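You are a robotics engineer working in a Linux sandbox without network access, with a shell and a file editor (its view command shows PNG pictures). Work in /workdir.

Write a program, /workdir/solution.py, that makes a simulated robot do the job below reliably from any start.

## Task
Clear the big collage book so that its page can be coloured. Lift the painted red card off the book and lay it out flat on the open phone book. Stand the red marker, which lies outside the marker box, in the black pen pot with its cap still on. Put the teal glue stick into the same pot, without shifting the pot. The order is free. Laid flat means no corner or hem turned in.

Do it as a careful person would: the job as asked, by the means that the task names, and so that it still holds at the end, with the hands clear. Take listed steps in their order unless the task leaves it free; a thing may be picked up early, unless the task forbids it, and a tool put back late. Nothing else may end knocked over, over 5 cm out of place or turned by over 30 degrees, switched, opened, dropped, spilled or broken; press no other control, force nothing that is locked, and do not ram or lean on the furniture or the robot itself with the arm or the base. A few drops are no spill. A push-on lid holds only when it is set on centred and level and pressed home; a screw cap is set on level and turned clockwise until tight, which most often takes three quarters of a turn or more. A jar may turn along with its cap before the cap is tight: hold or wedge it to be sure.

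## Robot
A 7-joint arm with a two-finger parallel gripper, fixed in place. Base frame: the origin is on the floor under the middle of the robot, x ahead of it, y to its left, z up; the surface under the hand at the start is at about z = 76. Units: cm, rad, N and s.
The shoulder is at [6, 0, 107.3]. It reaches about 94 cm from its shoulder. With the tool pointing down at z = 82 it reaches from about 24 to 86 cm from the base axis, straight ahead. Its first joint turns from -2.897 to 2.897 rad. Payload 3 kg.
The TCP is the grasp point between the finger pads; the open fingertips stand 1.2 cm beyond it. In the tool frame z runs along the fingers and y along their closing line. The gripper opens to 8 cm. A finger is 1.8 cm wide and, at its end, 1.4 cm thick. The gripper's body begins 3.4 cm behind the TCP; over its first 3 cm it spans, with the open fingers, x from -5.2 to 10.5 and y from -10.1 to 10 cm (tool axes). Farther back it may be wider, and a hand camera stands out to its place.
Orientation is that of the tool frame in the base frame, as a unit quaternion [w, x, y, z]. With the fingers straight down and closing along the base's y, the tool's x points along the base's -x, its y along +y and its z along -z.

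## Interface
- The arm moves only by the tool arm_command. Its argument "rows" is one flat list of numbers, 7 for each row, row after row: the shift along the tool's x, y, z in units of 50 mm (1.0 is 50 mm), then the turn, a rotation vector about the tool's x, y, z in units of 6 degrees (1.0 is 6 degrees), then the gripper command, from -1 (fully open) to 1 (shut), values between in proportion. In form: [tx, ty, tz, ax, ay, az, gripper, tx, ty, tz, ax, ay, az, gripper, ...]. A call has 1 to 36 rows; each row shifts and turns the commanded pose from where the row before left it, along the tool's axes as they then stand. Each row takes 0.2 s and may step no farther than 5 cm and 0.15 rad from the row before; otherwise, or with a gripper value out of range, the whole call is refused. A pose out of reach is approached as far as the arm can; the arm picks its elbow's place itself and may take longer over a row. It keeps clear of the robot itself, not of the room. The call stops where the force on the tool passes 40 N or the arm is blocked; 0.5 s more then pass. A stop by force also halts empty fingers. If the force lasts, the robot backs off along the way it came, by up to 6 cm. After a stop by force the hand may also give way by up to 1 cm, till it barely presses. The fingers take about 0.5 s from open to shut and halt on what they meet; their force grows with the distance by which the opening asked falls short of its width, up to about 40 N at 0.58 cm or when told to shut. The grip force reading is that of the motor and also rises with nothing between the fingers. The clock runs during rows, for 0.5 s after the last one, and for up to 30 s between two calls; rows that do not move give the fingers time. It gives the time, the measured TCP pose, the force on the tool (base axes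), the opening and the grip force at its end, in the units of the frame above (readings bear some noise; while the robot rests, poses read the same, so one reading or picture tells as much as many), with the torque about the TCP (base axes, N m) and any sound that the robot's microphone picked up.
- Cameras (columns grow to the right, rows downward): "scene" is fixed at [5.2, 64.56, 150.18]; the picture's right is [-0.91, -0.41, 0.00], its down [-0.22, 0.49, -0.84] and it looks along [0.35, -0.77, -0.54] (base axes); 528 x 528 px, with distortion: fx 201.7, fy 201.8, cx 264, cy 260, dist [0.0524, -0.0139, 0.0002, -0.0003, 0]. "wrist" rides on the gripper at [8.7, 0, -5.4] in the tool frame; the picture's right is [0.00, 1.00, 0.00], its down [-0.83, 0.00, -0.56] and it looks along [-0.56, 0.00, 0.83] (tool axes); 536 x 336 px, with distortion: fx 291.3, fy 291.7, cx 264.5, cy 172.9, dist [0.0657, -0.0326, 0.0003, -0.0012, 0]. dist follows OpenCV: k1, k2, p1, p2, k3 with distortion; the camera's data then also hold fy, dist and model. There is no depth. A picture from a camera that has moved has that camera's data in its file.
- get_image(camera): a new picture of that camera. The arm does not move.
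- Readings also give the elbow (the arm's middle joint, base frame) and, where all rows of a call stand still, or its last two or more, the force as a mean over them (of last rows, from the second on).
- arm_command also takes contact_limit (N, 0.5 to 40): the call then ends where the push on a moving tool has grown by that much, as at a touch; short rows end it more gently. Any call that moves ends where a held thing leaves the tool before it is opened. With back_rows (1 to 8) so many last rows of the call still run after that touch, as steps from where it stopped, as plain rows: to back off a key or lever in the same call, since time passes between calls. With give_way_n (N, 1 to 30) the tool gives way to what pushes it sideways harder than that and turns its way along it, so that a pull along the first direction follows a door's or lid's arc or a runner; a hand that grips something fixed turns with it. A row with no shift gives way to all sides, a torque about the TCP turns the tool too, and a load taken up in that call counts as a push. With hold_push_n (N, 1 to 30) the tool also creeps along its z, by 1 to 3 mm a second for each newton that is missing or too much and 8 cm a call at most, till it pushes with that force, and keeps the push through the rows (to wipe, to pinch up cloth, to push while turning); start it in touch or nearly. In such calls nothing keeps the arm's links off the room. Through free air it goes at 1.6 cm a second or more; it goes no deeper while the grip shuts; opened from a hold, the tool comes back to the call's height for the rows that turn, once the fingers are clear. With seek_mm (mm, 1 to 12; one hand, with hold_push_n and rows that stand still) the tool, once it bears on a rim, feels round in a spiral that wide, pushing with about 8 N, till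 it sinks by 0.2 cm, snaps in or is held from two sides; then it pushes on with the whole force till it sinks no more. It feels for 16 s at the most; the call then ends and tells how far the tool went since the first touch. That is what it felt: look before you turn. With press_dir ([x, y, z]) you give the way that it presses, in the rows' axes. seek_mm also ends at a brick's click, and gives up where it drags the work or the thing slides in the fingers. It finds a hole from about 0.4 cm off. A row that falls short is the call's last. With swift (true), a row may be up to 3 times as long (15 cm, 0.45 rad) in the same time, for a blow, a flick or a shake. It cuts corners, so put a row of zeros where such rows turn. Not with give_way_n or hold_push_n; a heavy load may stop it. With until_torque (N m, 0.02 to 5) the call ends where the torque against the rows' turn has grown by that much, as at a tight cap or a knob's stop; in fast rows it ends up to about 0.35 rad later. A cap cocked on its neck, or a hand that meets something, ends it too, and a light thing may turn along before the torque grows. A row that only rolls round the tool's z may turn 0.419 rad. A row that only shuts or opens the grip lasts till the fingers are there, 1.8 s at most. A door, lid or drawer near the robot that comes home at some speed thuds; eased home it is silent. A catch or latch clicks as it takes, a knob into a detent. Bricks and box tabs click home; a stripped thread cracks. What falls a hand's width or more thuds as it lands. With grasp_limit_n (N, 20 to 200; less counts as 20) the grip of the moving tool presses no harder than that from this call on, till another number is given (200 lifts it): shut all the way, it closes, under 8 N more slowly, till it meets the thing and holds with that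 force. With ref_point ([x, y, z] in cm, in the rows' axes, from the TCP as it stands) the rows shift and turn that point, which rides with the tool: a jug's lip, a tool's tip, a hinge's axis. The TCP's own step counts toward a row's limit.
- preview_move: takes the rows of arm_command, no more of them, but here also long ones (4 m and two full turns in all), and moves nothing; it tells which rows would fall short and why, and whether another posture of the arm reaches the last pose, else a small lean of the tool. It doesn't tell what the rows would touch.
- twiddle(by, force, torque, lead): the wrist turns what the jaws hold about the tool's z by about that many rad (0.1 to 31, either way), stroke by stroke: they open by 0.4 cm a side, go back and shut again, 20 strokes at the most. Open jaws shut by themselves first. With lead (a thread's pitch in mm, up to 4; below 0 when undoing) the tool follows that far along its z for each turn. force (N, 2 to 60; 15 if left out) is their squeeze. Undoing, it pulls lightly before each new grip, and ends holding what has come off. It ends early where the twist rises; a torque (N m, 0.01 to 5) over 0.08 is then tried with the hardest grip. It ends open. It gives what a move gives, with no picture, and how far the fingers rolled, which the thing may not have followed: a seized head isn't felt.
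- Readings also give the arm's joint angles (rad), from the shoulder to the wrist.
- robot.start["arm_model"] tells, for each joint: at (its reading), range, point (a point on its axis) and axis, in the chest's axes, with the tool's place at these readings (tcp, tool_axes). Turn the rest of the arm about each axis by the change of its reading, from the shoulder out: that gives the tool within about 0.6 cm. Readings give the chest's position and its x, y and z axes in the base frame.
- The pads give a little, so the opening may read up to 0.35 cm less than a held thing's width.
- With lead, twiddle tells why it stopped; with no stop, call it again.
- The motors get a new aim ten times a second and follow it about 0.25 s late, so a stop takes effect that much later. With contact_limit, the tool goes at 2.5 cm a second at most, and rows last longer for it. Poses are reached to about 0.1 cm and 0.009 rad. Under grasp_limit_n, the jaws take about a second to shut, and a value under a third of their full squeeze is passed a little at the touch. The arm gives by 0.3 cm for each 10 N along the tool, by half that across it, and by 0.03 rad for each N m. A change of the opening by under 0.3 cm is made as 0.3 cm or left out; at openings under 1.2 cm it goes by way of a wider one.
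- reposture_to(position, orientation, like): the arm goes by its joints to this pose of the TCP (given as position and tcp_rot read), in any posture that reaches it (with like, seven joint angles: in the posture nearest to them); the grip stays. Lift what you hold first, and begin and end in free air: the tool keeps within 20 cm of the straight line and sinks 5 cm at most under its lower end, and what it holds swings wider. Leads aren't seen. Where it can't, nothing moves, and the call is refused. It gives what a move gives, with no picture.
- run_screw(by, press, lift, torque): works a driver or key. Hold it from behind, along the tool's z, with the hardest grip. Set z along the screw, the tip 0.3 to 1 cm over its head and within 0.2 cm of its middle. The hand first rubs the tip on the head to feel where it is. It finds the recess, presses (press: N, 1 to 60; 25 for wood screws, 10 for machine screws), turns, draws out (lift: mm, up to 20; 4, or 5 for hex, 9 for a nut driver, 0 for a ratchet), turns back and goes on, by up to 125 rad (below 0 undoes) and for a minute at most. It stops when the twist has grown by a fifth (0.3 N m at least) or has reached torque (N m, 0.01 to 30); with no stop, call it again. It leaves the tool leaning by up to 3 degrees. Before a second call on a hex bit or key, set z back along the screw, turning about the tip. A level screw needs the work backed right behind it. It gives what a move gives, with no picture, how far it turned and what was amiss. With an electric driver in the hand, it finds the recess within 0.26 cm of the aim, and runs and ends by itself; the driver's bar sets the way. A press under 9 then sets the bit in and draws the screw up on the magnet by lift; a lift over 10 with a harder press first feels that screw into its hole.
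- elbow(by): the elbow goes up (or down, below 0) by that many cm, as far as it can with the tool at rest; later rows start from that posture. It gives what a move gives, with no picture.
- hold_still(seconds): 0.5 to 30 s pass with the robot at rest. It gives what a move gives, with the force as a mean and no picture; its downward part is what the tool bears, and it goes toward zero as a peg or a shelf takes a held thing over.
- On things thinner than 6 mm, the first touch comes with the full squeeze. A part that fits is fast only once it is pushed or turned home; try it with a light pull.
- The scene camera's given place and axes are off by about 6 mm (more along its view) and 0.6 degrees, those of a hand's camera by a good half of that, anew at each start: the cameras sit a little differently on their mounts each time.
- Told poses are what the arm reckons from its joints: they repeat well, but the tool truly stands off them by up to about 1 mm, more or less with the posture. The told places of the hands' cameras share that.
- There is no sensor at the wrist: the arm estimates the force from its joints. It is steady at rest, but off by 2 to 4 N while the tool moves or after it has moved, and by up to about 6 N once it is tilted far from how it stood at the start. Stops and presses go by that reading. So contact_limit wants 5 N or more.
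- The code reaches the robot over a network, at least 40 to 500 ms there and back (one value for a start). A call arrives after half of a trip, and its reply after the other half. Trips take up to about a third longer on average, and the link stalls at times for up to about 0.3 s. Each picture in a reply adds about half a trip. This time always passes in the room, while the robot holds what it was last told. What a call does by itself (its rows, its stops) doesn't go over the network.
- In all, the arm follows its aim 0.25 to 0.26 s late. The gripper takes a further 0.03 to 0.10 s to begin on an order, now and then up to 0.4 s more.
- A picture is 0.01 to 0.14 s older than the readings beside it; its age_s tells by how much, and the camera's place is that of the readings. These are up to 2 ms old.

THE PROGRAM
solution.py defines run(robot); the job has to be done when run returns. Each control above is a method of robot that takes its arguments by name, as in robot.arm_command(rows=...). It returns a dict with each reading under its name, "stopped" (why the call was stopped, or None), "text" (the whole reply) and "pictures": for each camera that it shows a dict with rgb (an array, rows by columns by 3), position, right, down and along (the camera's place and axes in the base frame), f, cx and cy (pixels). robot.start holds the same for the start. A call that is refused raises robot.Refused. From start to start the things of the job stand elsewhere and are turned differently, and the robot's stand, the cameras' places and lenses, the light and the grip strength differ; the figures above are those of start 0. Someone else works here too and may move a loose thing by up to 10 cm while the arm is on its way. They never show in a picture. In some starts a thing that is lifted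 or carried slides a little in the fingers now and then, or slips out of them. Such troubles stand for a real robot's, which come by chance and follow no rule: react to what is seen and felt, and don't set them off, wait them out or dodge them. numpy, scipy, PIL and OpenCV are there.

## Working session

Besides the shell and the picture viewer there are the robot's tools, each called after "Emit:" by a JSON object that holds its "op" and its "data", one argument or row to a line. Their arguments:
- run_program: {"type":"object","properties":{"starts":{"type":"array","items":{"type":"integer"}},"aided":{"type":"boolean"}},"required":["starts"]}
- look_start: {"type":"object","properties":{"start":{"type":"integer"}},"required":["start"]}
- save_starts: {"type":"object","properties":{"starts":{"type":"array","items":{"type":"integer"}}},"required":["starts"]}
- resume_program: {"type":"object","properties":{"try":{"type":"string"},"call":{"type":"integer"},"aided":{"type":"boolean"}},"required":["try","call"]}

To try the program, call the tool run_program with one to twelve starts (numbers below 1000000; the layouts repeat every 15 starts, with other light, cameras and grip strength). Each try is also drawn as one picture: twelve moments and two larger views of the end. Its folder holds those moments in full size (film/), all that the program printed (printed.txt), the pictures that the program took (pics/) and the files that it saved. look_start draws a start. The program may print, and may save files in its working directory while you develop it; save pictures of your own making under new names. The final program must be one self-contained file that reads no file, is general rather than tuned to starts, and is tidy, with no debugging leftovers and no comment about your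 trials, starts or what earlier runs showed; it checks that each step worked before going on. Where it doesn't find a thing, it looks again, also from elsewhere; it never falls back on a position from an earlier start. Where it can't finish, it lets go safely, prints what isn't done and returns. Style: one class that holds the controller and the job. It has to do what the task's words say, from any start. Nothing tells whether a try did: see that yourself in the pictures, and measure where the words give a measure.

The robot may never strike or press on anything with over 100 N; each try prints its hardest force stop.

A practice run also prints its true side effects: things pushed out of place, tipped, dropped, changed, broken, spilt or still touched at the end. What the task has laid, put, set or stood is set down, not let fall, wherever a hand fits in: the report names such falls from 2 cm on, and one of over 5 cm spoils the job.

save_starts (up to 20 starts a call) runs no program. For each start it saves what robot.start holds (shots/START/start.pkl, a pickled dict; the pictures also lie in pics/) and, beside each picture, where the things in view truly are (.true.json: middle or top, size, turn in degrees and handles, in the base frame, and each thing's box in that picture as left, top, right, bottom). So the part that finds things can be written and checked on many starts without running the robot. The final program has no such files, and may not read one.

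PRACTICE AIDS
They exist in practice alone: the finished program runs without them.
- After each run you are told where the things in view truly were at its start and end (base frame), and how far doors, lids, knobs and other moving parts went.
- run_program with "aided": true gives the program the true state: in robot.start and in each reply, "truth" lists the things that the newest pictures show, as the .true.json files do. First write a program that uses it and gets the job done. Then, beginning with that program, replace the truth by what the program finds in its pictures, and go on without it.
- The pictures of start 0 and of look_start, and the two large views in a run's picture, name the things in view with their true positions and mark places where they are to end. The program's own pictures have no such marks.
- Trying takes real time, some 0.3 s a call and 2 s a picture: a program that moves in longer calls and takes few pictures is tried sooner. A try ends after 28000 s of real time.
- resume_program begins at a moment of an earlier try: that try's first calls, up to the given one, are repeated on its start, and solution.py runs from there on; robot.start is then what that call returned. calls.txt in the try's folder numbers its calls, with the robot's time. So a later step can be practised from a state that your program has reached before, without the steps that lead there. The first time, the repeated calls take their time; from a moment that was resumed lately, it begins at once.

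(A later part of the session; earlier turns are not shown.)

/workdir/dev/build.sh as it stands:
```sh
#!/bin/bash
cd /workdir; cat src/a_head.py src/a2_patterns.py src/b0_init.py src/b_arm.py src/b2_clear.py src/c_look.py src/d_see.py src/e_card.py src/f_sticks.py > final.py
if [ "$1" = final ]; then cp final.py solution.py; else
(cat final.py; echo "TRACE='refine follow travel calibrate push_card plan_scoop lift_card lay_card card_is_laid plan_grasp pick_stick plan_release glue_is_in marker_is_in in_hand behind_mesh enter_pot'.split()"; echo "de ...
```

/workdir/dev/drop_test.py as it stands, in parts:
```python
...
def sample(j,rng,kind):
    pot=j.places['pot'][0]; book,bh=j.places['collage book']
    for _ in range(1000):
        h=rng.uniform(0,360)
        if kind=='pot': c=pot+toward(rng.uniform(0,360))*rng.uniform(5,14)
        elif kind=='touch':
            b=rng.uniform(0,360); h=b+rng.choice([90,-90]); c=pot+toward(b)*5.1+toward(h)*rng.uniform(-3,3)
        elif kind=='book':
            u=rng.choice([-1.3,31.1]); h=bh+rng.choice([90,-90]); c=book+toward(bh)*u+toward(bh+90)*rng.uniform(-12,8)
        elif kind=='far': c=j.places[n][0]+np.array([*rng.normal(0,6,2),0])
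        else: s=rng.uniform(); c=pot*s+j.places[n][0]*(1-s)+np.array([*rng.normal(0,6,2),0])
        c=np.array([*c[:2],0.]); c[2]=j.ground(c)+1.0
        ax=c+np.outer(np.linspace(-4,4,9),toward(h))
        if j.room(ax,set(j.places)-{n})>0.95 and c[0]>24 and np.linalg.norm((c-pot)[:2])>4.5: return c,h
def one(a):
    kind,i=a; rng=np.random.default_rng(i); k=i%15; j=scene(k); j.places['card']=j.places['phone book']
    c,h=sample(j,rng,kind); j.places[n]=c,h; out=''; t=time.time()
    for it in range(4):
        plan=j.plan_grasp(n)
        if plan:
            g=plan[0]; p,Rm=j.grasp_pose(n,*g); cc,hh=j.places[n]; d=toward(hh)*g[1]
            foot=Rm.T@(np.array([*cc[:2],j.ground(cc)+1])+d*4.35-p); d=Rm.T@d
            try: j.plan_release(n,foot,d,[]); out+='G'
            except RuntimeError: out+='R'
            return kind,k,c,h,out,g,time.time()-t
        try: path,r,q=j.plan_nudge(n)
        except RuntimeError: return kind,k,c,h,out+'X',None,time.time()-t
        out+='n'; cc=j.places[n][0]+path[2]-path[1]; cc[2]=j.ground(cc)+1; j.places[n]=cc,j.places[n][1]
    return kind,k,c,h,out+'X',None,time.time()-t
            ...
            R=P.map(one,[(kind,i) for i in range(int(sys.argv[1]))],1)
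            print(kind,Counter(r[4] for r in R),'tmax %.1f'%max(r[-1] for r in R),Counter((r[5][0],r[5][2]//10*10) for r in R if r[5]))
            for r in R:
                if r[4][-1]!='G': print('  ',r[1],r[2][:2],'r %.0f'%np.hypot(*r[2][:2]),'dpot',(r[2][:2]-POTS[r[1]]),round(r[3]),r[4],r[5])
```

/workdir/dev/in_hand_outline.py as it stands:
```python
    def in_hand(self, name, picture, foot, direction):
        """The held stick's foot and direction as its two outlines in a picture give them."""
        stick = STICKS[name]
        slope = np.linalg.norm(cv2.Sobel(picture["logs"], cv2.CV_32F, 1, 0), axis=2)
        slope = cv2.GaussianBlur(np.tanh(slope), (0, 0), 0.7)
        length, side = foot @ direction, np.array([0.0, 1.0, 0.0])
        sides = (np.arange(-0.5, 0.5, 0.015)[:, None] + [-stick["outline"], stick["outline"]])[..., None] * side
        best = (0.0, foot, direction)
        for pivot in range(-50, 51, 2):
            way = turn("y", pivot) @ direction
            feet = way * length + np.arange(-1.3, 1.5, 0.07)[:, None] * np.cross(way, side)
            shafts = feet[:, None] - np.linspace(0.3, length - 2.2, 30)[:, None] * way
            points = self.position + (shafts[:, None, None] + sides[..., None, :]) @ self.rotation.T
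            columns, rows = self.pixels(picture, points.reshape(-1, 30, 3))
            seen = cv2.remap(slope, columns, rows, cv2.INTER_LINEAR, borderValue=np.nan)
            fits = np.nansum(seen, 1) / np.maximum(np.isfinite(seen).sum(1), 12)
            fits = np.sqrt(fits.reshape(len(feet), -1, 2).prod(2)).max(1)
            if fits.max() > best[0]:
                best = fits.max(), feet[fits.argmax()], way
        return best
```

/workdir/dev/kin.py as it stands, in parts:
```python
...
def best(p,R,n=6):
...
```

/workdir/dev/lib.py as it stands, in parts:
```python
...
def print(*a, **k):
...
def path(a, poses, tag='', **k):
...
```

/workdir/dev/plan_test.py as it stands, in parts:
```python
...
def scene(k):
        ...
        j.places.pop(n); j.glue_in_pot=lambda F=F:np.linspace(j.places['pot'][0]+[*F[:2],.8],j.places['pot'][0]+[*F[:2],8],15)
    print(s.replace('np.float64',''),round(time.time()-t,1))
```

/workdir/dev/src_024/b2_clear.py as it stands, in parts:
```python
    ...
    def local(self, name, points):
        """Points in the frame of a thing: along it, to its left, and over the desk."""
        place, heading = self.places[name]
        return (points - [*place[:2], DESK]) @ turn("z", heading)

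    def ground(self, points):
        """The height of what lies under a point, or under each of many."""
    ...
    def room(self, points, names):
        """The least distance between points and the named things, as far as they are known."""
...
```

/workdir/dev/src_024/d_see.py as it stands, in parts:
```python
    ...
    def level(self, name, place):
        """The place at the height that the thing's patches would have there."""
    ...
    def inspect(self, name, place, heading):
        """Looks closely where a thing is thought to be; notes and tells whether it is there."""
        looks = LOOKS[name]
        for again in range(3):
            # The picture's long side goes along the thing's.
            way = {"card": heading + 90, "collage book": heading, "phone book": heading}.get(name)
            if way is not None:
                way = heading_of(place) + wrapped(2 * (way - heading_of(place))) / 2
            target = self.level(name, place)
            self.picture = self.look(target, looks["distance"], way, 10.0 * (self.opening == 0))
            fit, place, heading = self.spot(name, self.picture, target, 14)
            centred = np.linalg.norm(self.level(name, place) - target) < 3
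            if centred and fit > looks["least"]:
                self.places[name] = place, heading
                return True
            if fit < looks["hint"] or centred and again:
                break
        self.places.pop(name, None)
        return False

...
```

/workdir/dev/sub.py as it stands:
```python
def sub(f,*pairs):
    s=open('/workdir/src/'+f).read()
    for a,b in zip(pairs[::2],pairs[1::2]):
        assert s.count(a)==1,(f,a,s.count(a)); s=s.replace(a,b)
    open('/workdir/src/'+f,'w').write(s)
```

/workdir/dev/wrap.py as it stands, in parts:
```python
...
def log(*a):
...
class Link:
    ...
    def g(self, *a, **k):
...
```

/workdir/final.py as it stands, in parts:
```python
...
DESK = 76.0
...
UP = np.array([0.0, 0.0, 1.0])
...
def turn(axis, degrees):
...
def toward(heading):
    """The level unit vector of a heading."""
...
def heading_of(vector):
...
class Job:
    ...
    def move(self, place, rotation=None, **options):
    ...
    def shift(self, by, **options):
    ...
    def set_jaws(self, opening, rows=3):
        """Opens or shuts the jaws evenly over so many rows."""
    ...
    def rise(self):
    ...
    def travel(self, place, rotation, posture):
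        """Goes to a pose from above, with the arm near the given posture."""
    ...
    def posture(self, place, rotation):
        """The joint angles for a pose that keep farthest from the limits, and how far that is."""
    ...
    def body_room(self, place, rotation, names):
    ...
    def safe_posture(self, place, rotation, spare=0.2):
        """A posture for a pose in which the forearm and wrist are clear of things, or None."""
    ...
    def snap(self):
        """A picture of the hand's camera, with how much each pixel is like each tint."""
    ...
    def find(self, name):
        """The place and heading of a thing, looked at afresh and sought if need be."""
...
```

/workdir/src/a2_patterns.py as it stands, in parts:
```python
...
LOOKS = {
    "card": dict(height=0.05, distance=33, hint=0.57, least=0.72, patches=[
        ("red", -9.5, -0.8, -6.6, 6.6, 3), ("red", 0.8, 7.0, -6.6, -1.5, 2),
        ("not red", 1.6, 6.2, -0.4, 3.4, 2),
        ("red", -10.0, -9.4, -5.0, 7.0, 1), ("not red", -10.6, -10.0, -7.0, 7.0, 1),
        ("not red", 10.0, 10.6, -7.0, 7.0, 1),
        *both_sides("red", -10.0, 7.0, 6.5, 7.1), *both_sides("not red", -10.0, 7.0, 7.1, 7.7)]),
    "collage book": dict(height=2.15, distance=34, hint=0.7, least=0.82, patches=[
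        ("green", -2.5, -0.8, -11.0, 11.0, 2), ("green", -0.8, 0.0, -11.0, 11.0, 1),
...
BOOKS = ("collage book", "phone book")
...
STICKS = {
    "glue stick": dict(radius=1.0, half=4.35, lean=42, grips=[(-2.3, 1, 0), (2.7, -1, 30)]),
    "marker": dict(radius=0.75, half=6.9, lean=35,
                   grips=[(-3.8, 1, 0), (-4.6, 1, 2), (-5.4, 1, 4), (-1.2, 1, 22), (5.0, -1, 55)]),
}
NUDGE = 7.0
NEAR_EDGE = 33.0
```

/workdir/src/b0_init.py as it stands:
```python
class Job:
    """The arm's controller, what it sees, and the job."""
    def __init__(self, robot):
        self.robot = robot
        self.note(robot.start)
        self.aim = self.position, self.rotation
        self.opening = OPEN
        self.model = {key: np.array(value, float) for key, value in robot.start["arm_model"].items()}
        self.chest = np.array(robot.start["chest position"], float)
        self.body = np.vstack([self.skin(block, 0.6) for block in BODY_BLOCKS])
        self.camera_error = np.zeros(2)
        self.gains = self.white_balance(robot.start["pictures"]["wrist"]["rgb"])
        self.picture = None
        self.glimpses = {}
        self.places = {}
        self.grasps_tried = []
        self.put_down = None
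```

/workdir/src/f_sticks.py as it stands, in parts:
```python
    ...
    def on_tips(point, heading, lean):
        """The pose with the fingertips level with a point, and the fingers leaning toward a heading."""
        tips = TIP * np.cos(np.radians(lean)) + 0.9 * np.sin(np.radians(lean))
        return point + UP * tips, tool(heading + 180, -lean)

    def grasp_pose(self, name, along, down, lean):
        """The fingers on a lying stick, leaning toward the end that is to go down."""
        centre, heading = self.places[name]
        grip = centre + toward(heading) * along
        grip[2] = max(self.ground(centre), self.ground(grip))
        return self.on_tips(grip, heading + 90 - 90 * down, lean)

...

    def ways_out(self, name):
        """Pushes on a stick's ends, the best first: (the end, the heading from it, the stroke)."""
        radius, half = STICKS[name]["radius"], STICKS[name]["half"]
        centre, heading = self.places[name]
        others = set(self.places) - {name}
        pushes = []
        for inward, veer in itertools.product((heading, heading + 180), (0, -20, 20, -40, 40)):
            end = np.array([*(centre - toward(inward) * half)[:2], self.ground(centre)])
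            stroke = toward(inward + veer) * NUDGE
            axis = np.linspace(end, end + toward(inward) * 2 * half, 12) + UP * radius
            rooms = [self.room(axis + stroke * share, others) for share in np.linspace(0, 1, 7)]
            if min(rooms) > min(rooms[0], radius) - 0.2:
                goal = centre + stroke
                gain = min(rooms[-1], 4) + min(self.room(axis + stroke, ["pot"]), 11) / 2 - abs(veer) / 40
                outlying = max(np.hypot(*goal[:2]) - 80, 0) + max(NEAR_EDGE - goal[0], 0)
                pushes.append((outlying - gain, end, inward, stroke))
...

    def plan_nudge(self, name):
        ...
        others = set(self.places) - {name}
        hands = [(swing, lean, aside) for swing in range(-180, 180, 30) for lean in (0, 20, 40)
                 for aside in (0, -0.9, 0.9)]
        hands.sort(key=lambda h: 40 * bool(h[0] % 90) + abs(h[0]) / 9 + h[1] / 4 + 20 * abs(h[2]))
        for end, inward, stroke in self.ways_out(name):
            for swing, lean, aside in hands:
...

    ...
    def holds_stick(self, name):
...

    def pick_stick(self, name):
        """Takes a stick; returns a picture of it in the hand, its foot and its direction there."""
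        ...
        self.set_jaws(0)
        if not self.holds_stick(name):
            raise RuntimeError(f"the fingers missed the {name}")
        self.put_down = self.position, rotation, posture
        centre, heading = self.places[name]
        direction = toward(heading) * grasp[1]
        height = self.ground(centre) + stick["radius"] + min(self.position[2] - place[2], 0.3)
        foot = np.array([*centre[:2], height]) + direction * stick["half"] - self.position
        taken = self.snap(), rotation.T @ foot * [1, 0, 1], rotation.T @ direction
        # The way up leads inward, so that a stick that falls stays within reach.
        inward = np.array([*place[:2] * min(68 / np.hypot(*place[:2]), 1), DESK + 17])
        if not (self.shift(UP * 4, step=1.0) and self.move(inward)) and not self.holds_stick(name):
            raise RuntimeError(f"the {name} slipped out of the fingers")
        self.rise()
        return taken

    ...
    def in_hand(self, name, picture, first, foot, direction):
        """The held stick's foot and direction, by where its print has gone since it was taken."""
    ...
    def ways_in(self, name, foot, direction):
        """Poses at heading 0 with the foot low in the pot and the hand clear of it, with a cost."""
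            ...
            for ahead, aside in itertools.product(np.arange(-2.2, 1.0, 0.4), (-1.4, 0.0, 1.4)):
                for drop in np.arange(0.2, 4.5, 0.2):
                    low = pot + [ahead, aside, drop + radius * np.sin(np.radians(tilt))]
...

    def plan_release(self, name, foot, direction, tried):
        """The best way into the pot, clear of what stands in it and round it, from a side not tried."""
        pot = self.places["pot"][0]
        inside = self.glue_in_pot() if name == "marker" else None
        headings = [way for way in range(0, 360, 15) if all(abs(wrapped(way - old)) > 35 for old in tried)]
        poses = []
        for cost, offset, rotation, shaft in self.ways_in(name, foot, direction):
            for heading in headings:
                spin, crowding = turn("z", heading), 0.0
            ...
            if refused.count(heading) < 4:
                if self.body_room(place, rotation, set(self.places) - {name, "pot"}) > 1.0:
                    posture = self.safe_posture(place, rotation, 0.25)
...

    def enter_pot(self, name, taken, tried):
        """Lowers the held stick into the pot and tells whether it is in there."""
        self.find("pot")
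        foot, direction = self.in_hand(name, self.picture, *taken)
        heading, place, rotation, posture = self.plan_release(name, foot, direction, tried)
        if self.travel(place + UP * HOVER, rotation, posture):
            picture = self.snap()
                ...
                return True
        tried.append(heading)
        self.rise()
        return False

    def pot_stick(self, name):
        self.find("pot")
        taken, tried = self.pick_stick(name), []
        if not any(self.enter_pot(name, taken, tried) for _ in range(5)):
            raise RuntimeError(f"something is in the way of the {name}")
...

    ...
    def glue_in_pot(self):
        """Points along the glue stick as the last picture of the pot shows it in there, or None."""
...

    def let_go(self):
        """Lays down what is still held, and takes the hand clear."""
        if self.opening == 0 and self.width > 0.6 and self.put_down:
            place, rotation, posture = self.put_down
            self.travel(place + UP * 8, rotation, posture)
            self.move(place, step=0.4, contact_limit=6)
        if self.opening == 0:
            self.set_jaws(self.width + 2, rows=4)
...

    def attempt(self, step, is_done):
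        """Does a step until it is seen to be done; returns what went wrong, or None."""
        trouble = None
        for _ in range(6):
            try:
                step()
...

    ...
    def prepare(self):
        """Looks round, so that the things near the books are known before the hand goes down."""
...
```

```bash
cd /workdir; cat > /tmp/d1.py <<'E'
import sys; sys.path.insert(0,'/workdir/dev'); from plan_test import *
n='glue stick'
print(scene(0).model['range'].T)
for k,c,h in ((10,(30.61,5.57),263),(5,(45.81,46.23),207),(8,(46.32,18.52),85)):
    j=scene(k); j.places[n]=np.array([*c,77.]),h
    for along,down,_ in STICKS[n]['grips']:
        for lean in (0,14,28,42):
            p,r=j.grasp_pose(n,along,down,lean); q,sp=j.posture(p,r)
            print(k,along,lean,'body %.1f'%j.body_room(p,r,set(j.places)-{n}),'spare %.2f'%sp,q,'up %.2f'%j.posture(p+UP*16,r)[1],j.safe_posture(p,r,.12) is not None)
E
python3 /tmp/d1.py
```

```text
[[-2.86 -1.73 -2.86  0.1  -2.86 -0.58 -3.65]
 [ 2.86  1.73  2.86  3.04  2.86  3.12  2.08]]
10 -2.3 0 body 1.7 spare 0.13 [-0.64  0.27  0.56  2.91 -1.53  0.14 -0.01] up -0.08 True
10 -2.3 14 body 0.0 spare 0.11 [-0.06  0.15  0.25  2.93 -1.1   0.3  -0.17] up 0.01 False
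10 -2.3 28 body 0.0 spare 0.17 [ 0.26  0.17  0.14  2.86 -0.92  0.57 -0.16] up 0.11 True
10 -2.3 42 body 0.0 spare 0.28 [ 0.44  0.26  0.1   2.76 -0.82  0.84 -0.11] up 0.21 True
10 2.7 0 body 0.2 spare 0.11 [ 1.04  0.25 -0.52  2.93  1.64  0.13  0.59] up -0.11 False
10 2.7 14 body 2.5 spare 0.10 [ 0.39  0.15 -0.11  2.94  1.72  0.24  0.26] up -0.12 False
10 2.7 28 body 3.2 spare 0.08 [ 0.08  0.12 -0.03  2.95  1.61  0.49  0.14] up -0.10 False
10 2.7 42 body 1.5 spare 0.11 [-0.14  0.18 -0.04  2.93  1.47  0.74  0.05] up -0.06 False
5 -2.3 0 body 0.0 spare 0.57 [ 0.82  0.71  0.03  1.87 -0.03  0.57  0.39] up 0.85 True
5 -2.3 14 body 0.0 spare 0.93 [0.77 0.79 0.07 1.65 0.04 0.93 0.32] up 0.95 True
5 -2.3 28 body 0.0 spare 0.66 [0.77 0.94 0.04 1.36 0.12 1.3  0.27] up 0.66 True
5 -2.3 42 body 0.0 spare 0.23 [0.75 1.19 0.05 0.93 0.17 1.73 0.28] up 0.25 True
5 2.7 0 body 0.0 spare 0.50 [ 0.57  0.64  0.29  2.04 -0.36  0.5  -2.49] up 0.78 True
5 2.7 14 body 0.0 spare 0.33 [ 0.42  0.65  0.38  2.11 -1.05  0.33 -1.92] up 0.47 True
5 2.7 28 body 0.0 spare 0.33 [ 0.41  0.66  0.39  2.09 -1.77  0.33 -1.25] up 0.25 True
5 2.7 42 body 0.0 spare 0.43 [ 0.65  0.61  0.21  2.1  -2.26  0.43 -0.65] up 0.27 True
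8 -2.3 0 body 0.0 spare 0.31 [ 1.04  0.44 -0.52  2.53  0.78  0.31  1.47] up 0.09 True
8 -2.3 14 body 0.0 spare 0.33 [ 0.76  0.39 -0.29  2.51  1.23  0.33  0.97] up 0.38 True
8 -2.3 28 body 0.0 spare 0.48 [ 0.49  0.37 -0.13  2.5   1.5   0.48  0.61] up 0.37 True
8 -2.3 42 body 0.0 spare 0.54 [0.21 0.39 0.03 2.5  1.6  0.68 0.38] up 0.38 True
8 2.7 0 body 0.0 spare 0.28 [ 0.06  0.43  0.33  2.48 -0.5   0.28 -0.64] up 0.51 True
8 2.7 14 body 0.0 spare 0.51 [ 0.5   0.41  0.    2.4  -0.43  0.51 -0.59] up 0.62 True
8 2.7 28 body 0.0 spare 0.77 [ 0.57  0.47  0.01  2.27 -0.55  0.8  -0.44] up 0.75 True
8 2.7 42 body 0.0 spare 0.91 [ 0.62  0.57  0.04  2.12 -0.62  1.09 -0.36] up 0.87 True
```

```bash
cd /workdir; python3 - <<'E'
s=open('dev/drop_test.py').read()
s=s.replace("        elif kind=='far'","        elif kind=='low': c=j.places[n][0]+np.array([*rng.normal(0,2,2),0]); h=63+rng.normal(0,12)\n        elif kind=='far'").replace("Pool(8)","Pool(2)")
open('dev/drop_test.py','w').write(s)
E
OMP_NUM_THREADS=1 OPENBLAS_NUM_THREADS=1 timeout 550 python3 dev/drop_test.py 150 low
```

```text
low Counter({'G': 127, 'nX': 7, 'nG': 7, 'X': 5, 'nnX': 4}) tmax 40.2 Counter({(-2.3, 40): 124, (-2.3, 30): 9, (-2.3, 20): 1})
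   12 [90.69 20.38] r 93 dpot [44.89  4.58] 72 nX None
   13 [84.37 27.55] r 89 dpot [54.07  8.35] 63 nnX None
   10 [83.71 26.9 ] r 88 dpot [48.41  8.7 ] 49 X None
   12 [89.52 22.02] r 92 dpot [43.72  6.22] 79 nX None
   0 [90.75 11.26] r 91 dpot [58.45 -1.24] 84 nnX None
   5 [83.99 26.38] r 88 dpot [ 47.09 -13.22] 44 X None
   10 [82.76 25.98] r 87 dpot [47.46  7.78] 56 X None
   0 [89.39  9.71] r 90 dpot [57.09 -2.79] 68 nnX None
   12 [88.34 19.87] r 91 dpot [42.54  4.07] 82 nX None
   14 [83.05 31.05] r 89 dpot [43.35  3.65] 67 nX None
   12 [92.93 20.81] r 95 dpot [47.13  5.01] 50 nX None
   0 [91.1  12.88] r 92 dpot [58.8   0.38] 62 nnX None
   3 [83.7  22.93] r 87 dpot [52.6   4.53] 49 X None
   11 [83.66 25.83] r 88 dpot [ 43.96 -21.67] 43 X None
   12 [90.41 16.2 ] r 92 dpot [44.61  0.4 ] 82 nX None
   6 [83.83 28.55] r 89 dpot [48.43 10.85] 74 nX None
```

```bash
cd /workdir; cat > /tmp/ed2.py <<'E'
exec(open('dev/sub.py').read())
s=open('src/f_sticks.py').read()
a=s.index('    def grasp_pose'); b=s.index('    def ways_out')
new='''    def grasp_pose(self, name, along, down, lean, skew):
        """The fingers on a lying stick, leaning toward the end that is to go down."""
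        centre, heading = self.places[name]
        grip = centre + toward(heading) * along
        grip[2] = max(self.ground(centre), self.ground(grip))
        return self.on_tips(grip, heading + 90 - 90 * down + skew, lean)

    def fitting_grasps(self, name, grasps):
        """Those of the grasps that are untried and have room, each with its cost and opening."""
        radius, half = STICKS[name]["radius"], STICKS[name]["half"]
        centre, heading = self.places[name]
        others = set(self.places) - {name}
        for cost, along, down, lean, skew in grasps:
            place, rotation = self.grasp_pose(name, along, down, lean, skew)
            if any(np.linalg.norm(place - old) < 1.0 and np.linalg.norm(rotation - old_rotation) < 0.5
                   for old, old_rotation in self.grasps_tried):
                continue
            # Fingers that come at a skew turn the stick as they shut.
            turned = np.outer(np.linspace(-half, half, 12) - along, toward(heading + skew))
            if skew and self.room(centre + toward(heading) * along + turned, others) < radius - 0.1:
                continue
            to_books = self.body_room(place, rotation, others - {"pot"})
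            to_pot = self.room(place + self.body @ rotation.T, ["pot"])
            if to_books < 0.15 or to_pot < 0.4:
                continue
            cost += 30 * (max(0.5 - to_books, 0) + max(0.9 - to_pot, 0))
            for play in np.array([2.2, 1.3]) + abs(skew) / 11:
                fingers = place + self.fingers(2 * radius + play + 0.3) @ rotation.T
                propped = max((self.ground(fingers) - fingers[:, 2]).max() - 0.2, 0)
                if propped < 1.0 and self.room(fingers, set(self.places) - set(BOOKS)) > 0.3:
                    yield cost + 60 * propped - 4 * play, 2 * radius + play, (along, down, lean, skew)

    def plan_grasp(self, name):
        """A grasp that leads into the pot, the more lean the better, or else any grasp; or None."""
        stick = STICKS[name]
        proper = [(shunned - lean, along, down, lean, 0) for along, down, shunned in stick["grips"]
                  for lean in range(stick["lean"], -1, -2)]
        makeshift = [(abs(skew) + 3 * along * down + abs(lean - 20) / 2, along, down, lean, skew)
                     for along in np.linspace(-0.7, 0.7, 5) * stick["half"] for down in (1, -1)
                     for lean in (0, 15, 30, 42) for skew in (0, -20, 20, -40, 40)]
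        for grasps in (proper, makeshift):
            for _, opening, grasp in sorted(self.fitting_grasps(name, grasps)):
                place, rotation = self.grasp_pose(name, *grasp)
                posture = self.safe_posture(place, rotation, 0.12)
                if posture is not None and self.posture(place + UP * 16, rotation)[1] > 0.05:
                    return grasp, opening, posture
        return None

'''
open('src/f_sticks.py','w').write(s[:a]+new+s[b:])
sub('b2_clear.py','''and over the desk."""
        place, heading = self.places[name]
        return (points - [*place[:2], DESK]) @ turn("z", heading)''','''and over what it rests on."""
        place, heading = self.places[name]
        return (points - place + UP * LOOKS[name]["height"]) @ turn("z", heading)''')
sub('d_see.py','''                self.places[name] = place, heading
                return True''','''                self.places[name] = self.level(name, place), heading
                return True''')
s=open('dev/drop_test.py').read()
s=s.replace("c[2]=j.ground(c)+1.0","c[2]=j.ground(c)+1.15").replace("cc[2]=j.ground(cc)+1;","cc[2]=j.ground(cc)+1.15;")
s=s.replace("d=toward(hh)*g[1]\n","d=toward(hh+g[3])*g[1]; cc=cc+toward(hh)*g[0]-toward(hh+g[3])*g[0]\n").replace("out+='R'","out+='r'").replace("r[4][-1]!='G'","r[4][-1]=='X'").replace("(r[5][0],r[5][2]//10*10)","(round(r[5][0],1),r[5][3])")
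open('dev/drop_test.py','w').write(s)
E
python3 /tmp/ed2.py; dev/build.sh; OMP_NUM_THREADS=1 OPENBLAS_NUM_THREADS=1 timeout 570 python3 dev/drop_test.py 60 low pot touch 2>&1 | sed 's/np.float64//g'
```

```text
low Counter({'G': 57, 'r': 2, 'nG': 1}) tmax 4.6 Counter({(-2.3, 0): 55, ((-3.0), -20): 3, ((3.0), 0): 2})
pot Counter({'G': 44, 'nG': 10, 'r': 2, 'nX': 2, 'X': 2}) tmax 25.4 Counter({(2.7, 0): 27, (-2.3, 0): 19, ((-3.0), 0): 2, ((3.0), 20): 2, ((-1.5), 0): 2, ((0.0), -20): 1, ((-3.0), 20): 1, ((1.5), 20): 1, ((3.0), -20): 1})
   0 [27.04 15.01] r 31 dpot [-5.26  2.51] 85 nX None
   3 [24.12 14.04] r 28 dpot [-6.98 -4.36] 92 nX None
   13 [24.3  15.54] r 29 dpot [-6.   -3.66] 302 X None
   0 [25.12  7.63] r 26 dpot [-7.18 -4.87] 287 X None
touch Counter({'nG': 46, 'X': 10, 'nnG': 1, 'nnnr': 1, 'nX': 1, 'nr': 1}) tmax 24.2 Counter({(2.7, 0): 23, (-2.3, 0): 19, ((-3.0), 40): 2, ((-3.0), -40): 2, ((0.0), -20): 1, ((0.0), 0): 1, ((3.0), 20): 1})
   8 [46.32 18.52] r 50 dpot [5.22 1.32] 445 X None
   12 [49.99 12.31] r 51 dpot [ 4.19 -3.49] 431 X None
   0 [31.85  6.73] r 33 dpot [-0.45 -5.77] 384 X None
   7 [40.67 50.26] r 65 dpot [2.47 4.56] -18 X None
   11 [38.93 52.7 ] r 66 dpot [-0.77  5.2 ] 174 X None
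   2 [32.81 41.87] r 53 dpot [5.51 1.87] 440 X None
   3 [27.08 14.93] r 31 dpot [-4.02 -3.47] 115 X None
   10 [31.05 14.34] r 34 dpot [-4.25 -3.86] 340 X None
   0 [26.95 13.43] r 30 dpot [-5.35  0.93] 100 nX None
   3 [26.24 16.47] r 31 dpot [-4.86 -1.93] 124 X None
   11 [44.91 46.7 ] r 65 dpot [ 5.21 -0.8 ] -84 X None
```

```bash
cd /workdir; cat > /tmp/ed3.py <<'E'
exec(open('dev/sub.py').read())
sub('f_sticks.py',
'''0.9 * np.sin(np.radians(lean))
        return point''','''0.9 * np.sin(np.radians(abs(lean)))
        return point''',
'''for lean in (0, 15, 30, 42) for skew''','''for lean in (-22, 0, 15, 30, 42) for skew''',
'''for inward, veer in itertools.product((heading, heading + 180), (0, -20, 20, -40, 40)):''',
'''for inward, veer, length in itertools.product((heading, heading + 180), (0, -20, 20, -40, 40), (7, 3.5)):''',
'''* NUDGE''','''* length''',
'''for lean in (0, 20, 40)
''','''for lean in (0, 20, -22, 40)
''',
'''+ h[1] / 4 +''','''+ abs(h[1]) / 4 +''',
'''        self.put_down = self.position, rotation, posture
        centre, heading = self.places[name]
        direction = toward(heading) * grasp[1]
        height = self.ground(centre) + stick["radius"] + min(self.position[2] - place[2], 0.3)
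        foot = np.array([*centre[:2], height]) + direction * stick["half"] - self.position
        taken = self.snap(), rotation.T @ foot * [1, 0, 1], rotation.T @ direction
''','''        along, down, self.held_at, _ = grasp
        direction = turn("y", self.held_at) @ [1, 0, 0]
''',
)
E
python3 - <<'E'
import sys; sys.path.insert(0,'/workdir/dev'); from plan_test import *
p,r=Job.on_tips(np.zeros(3),63,30); print(r.T@toward(63), r.T@UP, turn('y',-30)@[1,0,0])
E
```

```text
[ 0.87 -0.    0.5 ] [ 0.5   0.   -0.87] [0.87 0.   0.5 ]
```

```bash
cd /workdir; cat > /tmp/ed3.py <<'E'
exec(open('dev/sub.py').read())
sub('a2_patterns.py','''NUDGE = 7.0
NEAR_EDGE = 33.0
''','''# A stick is neither pushed nor laid nearer than this to the robot, as the desk's edge is on that side.
NEAREST = 33.0
''')
sub('b0_init.py','self.put_down = None','self.held = None')
sub('f_sticks.py',
'NEAR_EDGE','NEAREST',
'''0.9 * np.sin(np.radians(lean))
        return point''','''0.9 * np.sin(np.radians(abs(lean)))
        return point''',
'''for lean in (0, 15, 30, 42) for skew''','''for lean in (-22, 0, 15, 30, 42) for skew''',
'''for inward, veer in itertools.product((heading, heading + 180), (0, -20, 20, -40, 40)):''',
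'''for inward, veer, length in itertools.product((heading, heading + 180), range(-40, 41, 20), (7, 3.5)):''',
'''* NUDGE''','''* length''',
'''for lean in (0, 20, 40)
''','''for lean in (0, 20, -22, 40)
''',
'''+ h[1] / 4 +''','''+ abs(h[1]) / 4 +''',
'''        self.put_down = self.position, rotation, posture
        centre, heading = self.places[name]
        direction = toward(heading) * grasp[1]
        height = self.ground(centre) + stick["radius"] + min(self.position[2] - place[2], 0.3)
        foot = np.array([*centre[:2], height]) + direction * stick["half"] - self.position
''','''        along, down, lean, skew = grasp
        self.held = name, lean
        centre, heading = self.places.pop(name)
        direction = toward(heading + skew) * down
        height = self.ground(centre) + stick["radius"] + min(self.position[2] - place[2], 0.3)
        foot = np.array([*place[:2], height]) + direction * (stick["half"] - along * down) - self.position
''',
'''        if not (self.shift(UP * 4, step=1.0) and self.move(inward)) and not self.holds_stick(name):
            raise RuntimeError(f"the {name} slipped out of the fingers")
''','''        if not (self.shift(UP * 4, step=1.0) and self.move(inward)):
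            self.check_hold(name)
''',
'''    def pick_stick(self, name):''','''    def check_hold(self, name):
        """Ends the step if the stick is gone, and has it sought under the hand first."""
        if not self.holds_stick(name):
            self.glimpses[name] = 0.0, self.position, 0.0
            raise RuntimeError(f"the {name} slipped out of the fingers")

    def pick_stick(self, name):''',
'''        if not self.holds_stick(name):
            raise RuntimeError(f"the {name} slipped out of the fingers")
        points = self.front''','''        self.check_hold(name)
        points = self.front''',
'np.arange(0.2, 4.5, 0.2)','np.arange(0.2, 4.1, 0.2)',
'''    def plan_release(self, name, foot, direction, tried):''','''    def plan_release(self, name, foot, direction, inside, tried):''',
'''        inside = self.glue_in_pot() if name == "marker" else None
        headings''','''        headings''',
'set(self.places) - {name, "pot"}) > 1.0','set(self.places) - {"pot"}) > 1.0',
'''    def enter_pot(self, name, taken, tried):
        """Lowers the held stick into the pot and tells whether it is in there."""
        self.find("pot")
        foot, direction = self.in_hand(name, self.picture, *taken)
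        heading, place, rotation, posture = self.plan_release(name, foot, direction, tried)
''','''    def enter_pot(self, name, taken, inside, tried):
        """Lowers the held stick into the pot and tells whether it is in there."""
        if tried:
            self.check_hold(name)
            self.find("pot")
        foot, direction = self.in_hand(name, self.snap(), *taken)
        heading, place, rotation, posture = self.plan_release(name, foot, direction, inside, tried)
''',
'''        tried.append(heading)
        self.rise()
''','''        self.check_hold(name)
        tried.append(heading)
        self.rise()
''',
'''        taken, tried = self.pick_stick(name), []
        if not any(self.enter_pot(name, taken, tried) for _ in range(5)):''',
'''        inside = self.glue_in_pot() if name == "marker" else None
        taken, tried = self.pick_stick(name), []
        if not any(self.ways_in(name, *taken[1:])):
            raise RuntimeError(f"the {name} is not held near enough to an end")
        if not any(self.enter_pot(name, taken, inside, tried) for _ in range(5)):''',
'''        self.put_down = None
        self.places.pop(name)
''','',
'''    def let_go(self):
        """Lays down what is still held, and takes the hand clear."""
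        if self.opening == 0 and self.width > 0.6 and self.put_down:
            place, rotation, posture = self.put_down
            self.travel(place + UP * 8, rotation, posture)
            self.move(place, step=0.4, contact_limit=6)
''','''    def lay_aside(self, name, lean):
        """Sets the held stick down on a part of the desk that has room all round."""
        spots = [np.array([NEAREST + 6, y, DESK]) for y in range(-14, 47, 4)]
        spot = max(spots, key=lambda at: min(self.room(at[None], self.places), 12) - abs(at[1] - 28) / 100)
        place, rotation = self.on_tips(spot, heading_of(spot), lean)
        self.glimpses[name] = 0.0, spot, 0.0
        if self.travel(place + UP * 8, rotation, self.posture(place, rotation)[0]):
            self.move(place + UP * 0.15, step=0.4, contact_limit=6)

    def let_go(self):
        """Lays down a stick that is still held, and takes the hand clear."""
        if self.opening == 0 and self.width > 0.6 and self.held:
            self.lay_aside(*self.held)
''',
'''        self.put_down = None
        self.rise()''','''        self.held = None
        self.rise()''',
'range(6):\n            try','range(10):\n            try')
sub('f_sticks.py','''        if tried:
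            self.check_hold(name)
''','''        if tried:
''')
for f in ('dev/drop_test.py',):
    s=open(f).read().replace("j.plan_release(n,foot,d,[])","j.places.pop(n); j.plan_release(n,foot,d,None,[])"); open(f,'w').write(s)
E
python3 /tmp/ed3.py; dev/build.sh; OMP_NUM_THREADS=1 OPENBLAS_NUM_THREADS=1 timeout 570 python3 dev/drop_test.py 60 pot touch 2>&1 | sed 's/np.float64//g'
```

```text
pot Counter({'G': 44, 'nG': 12, 'r': 2, 'nnX': 1, 'nnnG': 1}) tmax 36.0 Counter({(2.7, 0): 29, (-2.3, 0): 18, ((3.0), 20): 3, ((-3.0), 0): 2, ((-1.5), 0): 2, ((0.0), -20): 1, ((-3.0), 40): 1, ((-3.0), 20): 1, ((1.5), 20): 1, ((3.0), -20): 1})
   0 [27.04 15.01] r 31 dpot [-5.26  2.51] 85 nnX None
touch Counter({'nG': 50, 'X': 4, 'nnG': 3, 'nX': 1, 'nnnX': 1, 'nnnnX': 1}) tmax 51.6 Counter({(2.7, 0): 25, (-2.3, 0): 21, ((-3.0), 20): 2, ((-3.0), -40): 2, ((3.0), -20): 1, ((-3.0), 0): 1, ((3.0), 20): 1})
   12 [49.99 12.31] r 51 dpot [ 4.19 -3.49] 431 nX None
   0 [31.85  6.73] r 33 dpot [-0.45 -5.77] 384 X None
   7 [40.67 50.26] r 65 dpot [2.47 4.56] -18 X None
   11 [38.93 52.7 ] r 66 dpot [-0.77  5.2 ] 174 X None
   0 [27.46 14.2 ] r 31 dpot [-4.84  1.7 ] 244 nnnX None
   0 [26.95 13.43] r 30 dpot [-5.35  0.93] 100 nnnnX None
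   11 [44.91 46.7 ] r 65 dpot [ 5.21 -0.8 ] -84 X None
```

```bash
cd /workdir; cat > /tmp/ed4.py <<'E'
exec(open('dev/sub.py').read())
sub('f_sticks.py','''        if self.travel(place + UP * 8, rotation, self.posture(place, rotation)[0]):
            self.move(place + UP * 0.15, step=0.4, contact_limit=6)
''','''        self.travel(place + UP * 8, rotation, self.posture(place, rotation)[0])
        if self.holds_stick(name):
            self.move([*self.aim[0][:2], place[2] + 0.15], step=0.4, contact_limit=6)
''')
E
python3 /tmp/ed4.py
sed -i 's/plan_grasp pick_stick/plan_grasp plan_nudge lay_aside pick_stick/' dev/build.sh
cat > dev/e15.py <<'E'
N='glue stick'
def get(j):
    for i in range(8):
        try:
            t=j.pick_stick(N)
            if any(j.ways_in(N,*t[1:])): j.check_hold(N); return t,i
            log('   short hold')
        except RuntimeError as e: pass
        j.let_go()
    return None,8
def put(j,t,c,h):
    lean=j.held[1]; reach=t[1]@t[2]-4.35
    c=np.array([*c[:2],0.]); c[2]=j.ground(c)
    for hh in (h,h+180):
        p,r=j.on_tips(c-toward(hh)*reach,hh,lean); q=j.safe_posture(p,r,.12)
        if q is not None and j.body_room(p,r,j.places)>.3: break
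    else: log('   CANNOT PUT'); j.let_go(); return False
    ok=j.travel(p+UP*8,r,q) and j.move(p+UP*1.5)
    if ok: j.move(p+UP*.2,step=.3,contact_limit=6)
    j.held=None; j.let_go(); j.glimpses.pop(N,None); return ok
def shove(j,way,dist):
    j.glimpses[N]=0,j.position,0
    c,h=j.find(N); c=np.array([*c[:2],j.ground(c)+.7]); best=None
    for hh,lean in ((way,-22),(way,0),(way+180,0),(way+90,0),(way,30)):
        p,r=j.on_tips(c-toward(way)*3.2,hh,lean); q=j.safe_posture(p,r,.12); d=0
        oth=set(j.places)-{N}
        while q is not None and d<dist+1.2 and j.body_room(p+toward(way)*d,r,oth)>.4: d+=.2
        if best is None or d>best[0]+.1: best=d,p,r,q
    d,p,r,q=best; log('   shove',d)
    if d==0: return
    j.set_jaws(0); j.travel(p+UP*7,r,q); j.move(p,contact_limit=8); j.move(p+toward(way)*d,step=.5); j.shift(UP*3-toward(way)*.5); j.let_go()
def DEV(j):
    j.prepare(); j.attempt(j.move_card,j.card_is_laid); j.find('pot')
    pot=j.places['pot'][0]; book,bh=j.places['collage book']; rng=np.random.default_rng(int(pot[0]*10))
    B=lambda u,v: book+toward(bh)*u+toward(bh+90)*v
    far=60 if pot[1]<30 else -70
    S={'page':(B(rng.uniform(8,22),-4),rng.uniform(0,360),None),'card':(j.places['card'][0]+[*rng.uniform(-4,4,2),0],rng.uniform(0,360),None),
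       'edge':(B(-5,-3 if abs(pot[1]-book[1]+3)>14 else 9),bh+90,(bh,3.6)),
       'touch':(pot+toward(far+20)*16,far+110,(far+200,10.8)),'near':(pot+toward(far+30)*16,far+120,(far+210,7.5)),
       'corner':(B(34.5,-11),49,(190,1.5)),'page2':(B(rng.uniform(8,22),-7),rng.uniform(0,360),None)}
    t,i=get(j)
    for k,(c,h,sh) in S.items():
        log('SCENE',k,c,h)
        if put(j,t,c,h) and sh: shove(j,*sh)
        j.places.pop(N,None); j.glimpses.pop(N,None); log('RECOVER',k)
        t,i=get(j); log('RESULT',k,'OK' if t else 'FAIL',i)
        if not t: return
    put(j,t,[40,-10],200); STICKS[N]['grips']=[(2.7,-1,0)]
    log('RESULT pot',j.attempt(lambda:j.pot_stick(N),j.glue_is_in),j.attempt(lambda:j.pot_stick('marker'),j.marker_is_in))
E
dev/build.sh e15.py
```

```text
(no output)
```

Emit:
{"op": "run_program", "data": {
  "starts": [77,73,68],
  "aided": true
}}

```text
start 77: the program ran to its end; ended at 340 s after 183 calls; force stops 0; side effects: none; picture: runs/028_start77/film.png
truly, at the start (base frame, cm): painted red card middle [65.0, 33.2, 78.2], its own corners [[57.8, 43.1, 78.1], [58.0, 23.1, 78.1], [72.2, 23.3, 78.1], [72.0, 43.3, 78.1]], 100% lying open; open phone book top [65.1, 9.6, 77.0], turned -90.0 degrees; red marker middle [41.9, 50.0, 76.9], turned -87.0 degrees; teal glue stick middle [83.6, 18.8, 77.3], turned 153.0 degrees; pen pot middle [27.3, 40.0, 80.9], turned -16.0 degrees; top page of the phone book middle [65.1, 9.6, 77.0], its own corners [[51.4, 19.1, 77.0], [51.1, 0.4, 77.0], [78.8, 0.1, 77.0], [79.1, 18.7, 77.0]], 100% lying open; old phone book middle [65.5, 10.5, 77.0], turned -90.0 degrees; striped paper tape middle [59.5, -2.7, 76.7], turned -90.0 degrees; torn snippet of cream paper middle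 [66.9, 2.6, 77.0], its own corners [[66.2, 3.4, 77.0], [66.0, 2.3, 77.0], [67.6, 1.9, 77.0], [67.9, 3.0, 77.0]], 100% lying open; quilt page of the glue book middle [65.7, 33.7, 78.1], turned to -0.0 degrees (shut 0.0, open 180.0); second page of the glue book middle [65.7, 33.7, 78.0], turned to -0.0 degrees (shut 0.0, open 180.0); third page of the glue book middle [65.7, 33.7, 77.9], turned to -0.0 degrees (shut 0.0, open 180.0); cap of the green marker middle [52.6, 45.9, 79.0], turned -179.0 degrees; big glue book middle [66.3, 33.7, 77.1], turned -90.0 degrees; cap of the blue marker middle [54.4, 46.0, 79.0], turned 0.0 degrees; tuck flap of the marker box middle [61.0, 41.2, 78.8], turned to 94.0 degrees (shut 0.0, open 90.0)
truly, at the end (base frame, cm): painted red card middle [64.8, 9.3, 77.1], its own corners [[75.1, 16.0, 77.0], [55.1, 16.8, 77.0], [54.5, 2.6, 77.0], [74.5, 1.8, 77.0]], 100% lying open; open phone book top [65.1, 9.6, 77.0], turned -90.0 degrees; red marker middle [41.9, 50.0, 76.9], turned -87.0 degrees; teal glue stick middle [50.0, 42.8, 77.3], turned -180.0 degrees; pen pot middle [27.3, 40.0, 80.9], turned -16.0 degrees; cap of the blue marker middle [54.3, 46.0, 79.0], turned 1.0 degrees; cap of the green marker middle [52.6, 45.9, 79.0], turned -179.0 degrees; cap of the orange marker middle [56.1, 46.0, 79.0], turned 1.0 degrees; cap of the purple marker middle [58.2, 46.0, 79.0], turned -179.0 degrees; cap of the brown marker middle [60.0, 46.1, 79.0], turned 1.0 degrees; blue marker middle [54.3, 51.1, 79.0], turned 1.0 degrees; green marker middle [52.5, 51.0, 78.9], turned -179.0 degrees; orange marker middle [56.0, 51.1, 78.9], turned 1.0 degrees; purple marker middle [58.1, 51.1, 78.9], turned -179.0 degrees; cap of the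 pink marker middle [61.8, 46.1, 79.0], turned 1.0 degrees; marker box middle [60.8, 50.8, 79.1], turned -88.0 degrees
truly, parts that move: quilt page of the glue book turns from 0 (shut) to 180 (open) degrees: -0 at the start, -0 to -0 on the way, -0 at the end; second page of the glue book turns from 0 (shut) to 180 (open) degrees: -0 at the start, -0 to -0 on the way, -0 at the end; third page of the glue book turns from 0 (shut) to 180 (open) degrees: -0 at the start, -0 to -0 on the way, -0 at the end; tuck flap of the marker box turns from 0 (shut) to 90 (open) degrees: 94 at the start, 94 to 94 on the way, 94 at the end; lid of the marker box turns from 0 (shut) to 180 (open) degrees: 74 at the start, 74 to 74.1 on the way, 74.1 at the end; knob of the teal glue stick turns from 0 (shut) to 720 (open) degrees: 180 at the start, 179.5 to 186.2 on the way, 185.7 at the end; knob of the plum glue stick turns from 0 (shut) to 720 (open) degrees: 180 at the start, 180 to 180 on the way, 180 at the end

start 73: the program ran to its end; ended at 937 s after 458 calls; force stops 1, the hardest at 40 N; side effects: none; picture: runs/028_start73/film.png
truly, at the start (base frame, cm): painted red card middle [65.0, 38.2, 78.2], its own corners [[57.9, 48.1, 78.1], [58.0, 28.1, 78.1], [72.2, 28.3, 78.1], [72.0, 48.2, 78.1]], 100% lying open; open phone book top [65.1, 14.6, 77.0], turned -90.0 degrees; red marker middle [42.0, 55.0, 76.9], turned -87.0 degrees; pot top [30.3, 19.2, 76.4], turned 54.0 degrees; teal glue stick middle [83.6, 23.8, 77.3], turned 153.0 degrees; pen pot middle [30.3, 19.2, 80.9], turned 54.0 degrees
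truly, at the end (base frame, cm): painted red card middle [65.2, 13.9, 77.1], its own corners [[75.2, 20.9, 77.0], [55.3, 21.1, 77.0], [55.1, 6.9, 77.0], [75.1, 6.7, 77.0]], 100% lying open; open phone book top [65.1, 14.6, 77.0], turned -90.0 degrees; red marker middle [31.7, 14.5, 82.8], turned -128.0 degrees; teal glue stick middle [32.2, 13.3, 80.8], turned -57.0 degrees; pen pot middle [33.0, 14.4, 80.9], turned 55.0 degrees; cap of the red marker middle [31.4, 13.2, 87.8], turned -128.0 degrees; cap of the teal glue stick middle [31.7, 12.4, 83.9], turned -57.0 degrees; knob of the teal glue stick middle [32.9, 14.2, 77.3], turned to 173.8 degrees (shut 0.0, open 720.0); cap of the green marker middle [52.6, 50.9, 79.0], turned -179.0 degrees; cap of the blue marker middle [54.5, 50.9, 79.0], turned 1.0 degrees; cap of the orange marker middle [56.1, 51.0, 79.0], turned 1.0 degrees; tuck flap of the marker box middle [61.0, 46.2, 78.8], turned to 94.0 degrees (shut 0.0, open 90.0); cap of the purple marker middle [58.2, 51.0, 79.0], turned -179.0 degrees; lid of the marker box middle [61.0, 47.9, 78.4], turned to 74.1 degrees (shut 0.0, open 180.0); green marker middle [52.5, 56.0, 78.9], turned -179.0 degrees; quilt page of the glue book middle [65.6, 38.6, 78.1], turned to -0.0 degrees (shut 0.0, open 180.0)
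truly, parts that move: quilt page of the glue book turns from 0 (shut) to 180 (open) degrees: -0 at the start, -0 to -0 on the way, -0 at the end; second page of the glue book turns from 0 (shut) to 180 (open) degrees: -0 at the start, -0 to -0 on the way, -0 at the end; third page of the glue book turns from 0 (shut) to 180 (open) degrees: -0 at the start, -0 to -0 on the way, -0 at the end; tuck flap of the marker box turns from 0 (shut) to 90 (open) degrees: 94 at the start, 94 to 94 on the way, 94 at the end; lid of the marker box turns from 0 (shut) to 180 (open) degrees: 74 at the start, 74 to 74.1 on the way, 74.1 at the end; knob of the teal glue stick turns from 0 (shut) to 720 (open) degrees: 180 at the start, 173.8 to 180.4 on the way, 173.8 at the end; knob of the plum glue stick turns from 0 (shut) to 720 (open) degrees: 180 at the start, 180 to 180 on the way, 180 at the end; stapler arm turns from 0 (shut) to 7 (open) degrees: -0 at the start, -0 to -0 on the way, -0 at the end

start 68: the program ran to its end; ended at 914 s after 473 calls; force stops 0; side effects: none; picture: runs/028_start68/film.png
truly, at the start (base frame, cm): painted red card middle [65.0, 38.2, 78.2], its own corners [[57.9, 48.1, 78.1], [58.0, 28.1, 78.1], [72.2, 28.3, 78.1], [72.0, 48.2, 78.1]], 100% lying open; open phone book top [65.1, 14.6, 77.0], turned -90.0 degrees; red marker middle [42.0, 55.0, 76.9], turned -87.0 degrees; pot top [41.1, 17.2, 76.4], turned -61.0 degrees; teal glue stick middle [83.6, 23.8, 77.3], turned 153.0 degrees; pen pot middle [41.1, 17.2, 80.9], turned -61.0 degrees; striped paper tape middle [59.5, 2.3, 76.7], turned -90.0 degrees; torn snippet of cream paper middle [66.9, 7.6, 77.0], its own corners [[66.2, 8.4, 77.0], [66.0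, 7.3, 77.0], [67.6, 6.9, 77.0], [67.9, 8.0, 77.0]], 100% lying open; top page of the phone book middle [65.1, 14.6, 77.0], its own corners [[51.4, 24.0, 77.0], [51.1, 5.4, 77.0], [78.8, 5.1, 77.0], [79.1, 23.7, 77.0]], 100% lying open; old phone book middle [65.5, 15.5, 77.0], turned -90.0 degrees
truly, at the end (base frame, cm): painted red card middle [64.9, 14.2, 77.1], its own corners [[75.1, 21.1, 77.0], [55.1, 21.5, 77.0], [54.8, 7.3, 77.0], [74.8, 7.0, 77.0]], 100% lying open; open phone book top [65.1, 14.6, 77.0], turned -90.0 degrees; red marker middle [39.6, 17.7, 82.9], turned 68.0 degrees; pot top [41.1, 17.2, 76.4], turned -61.0 degrees; teal glue stick middle [41.0, 16.1, 80.8], turned -100.0 degrees; pen pot middle [41.1, 17.2, 80.9], turned -61.0 degrees; cap of the red marker middle [39.6, 17.7, 88.0], turned 68.0 degrees; cap of the teal glue stick middle [40.5, 15.0, 83.8], turned -100.0 degrees; knob of the teal glue stick middle [41.5, 17.4, 77.3], turned to 180.4 degrees (shut 0.0, open 720.0); cap of the green marker middle [52.6, 51.1, 79.0], turned -179.0 degrees; cap of the blue marker middle [54.5, 51.1, 79.0], turned 0.0 degrees; cap of the orange marker middle [56.1, 51.1, 79.0], turned 0.0 degrees; tuck flap of the marker box middle [61.0, 46.4, 78.8], turned to 94.0 degrees (shut 0.0, open 90.0); cap of the purple marker middle [58.2, 51.2, 79.0], turned -179.0 degrees; quilt page of the glue book middle [65.5, 38.8, 78.1], turned to -0.0 degrees (shut 0.0, open 180.0); second page of the glue book middle [65.5, 38.8, 78.0], turned to -0.0 degrees (shut 0.0, open 180.0)
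truly, parts that move: quilt page of the glue book turns from 0 (shut) to 180 (open) degrees: -0 at the start, -0 to -0 on the way, -0 at the end; second page of the glue book turns from 0 (shut) to 180 (open) degrees: -0 at the start, -0 to -0 on the way, -0 at the end; third page of the glue book turns from 0 (shut) to 180 (open) degrees: -0 at the start, -0 to -0 on the way, -0 at the end; tuck flap of the marker box turns from 0 (shut) to 90 (open) degrees: 94 at the start, 94 to 94 on the way, 94 at the end; lid of the marker box turns from 0 (shut) to 180 (open) degrees: 74 at the start, 74 to 74.1 on the way, 74.1 at the end; knob of the teal glue stick turns from 0 (shut) to 720 (open) degrees: 180 at the start, 180 to 180.4 on the way, 180.4 at the end; knob of the plum glue stick turns from 0 (shut) to 720 (open) degrees: 180 at the start, 180 to 180 on the way, 180 at the end; stapler arm turns from 0 (shut) to 7 (open) degrees: -0 at the start, -0 to -0 on the way, -0 at the end
```

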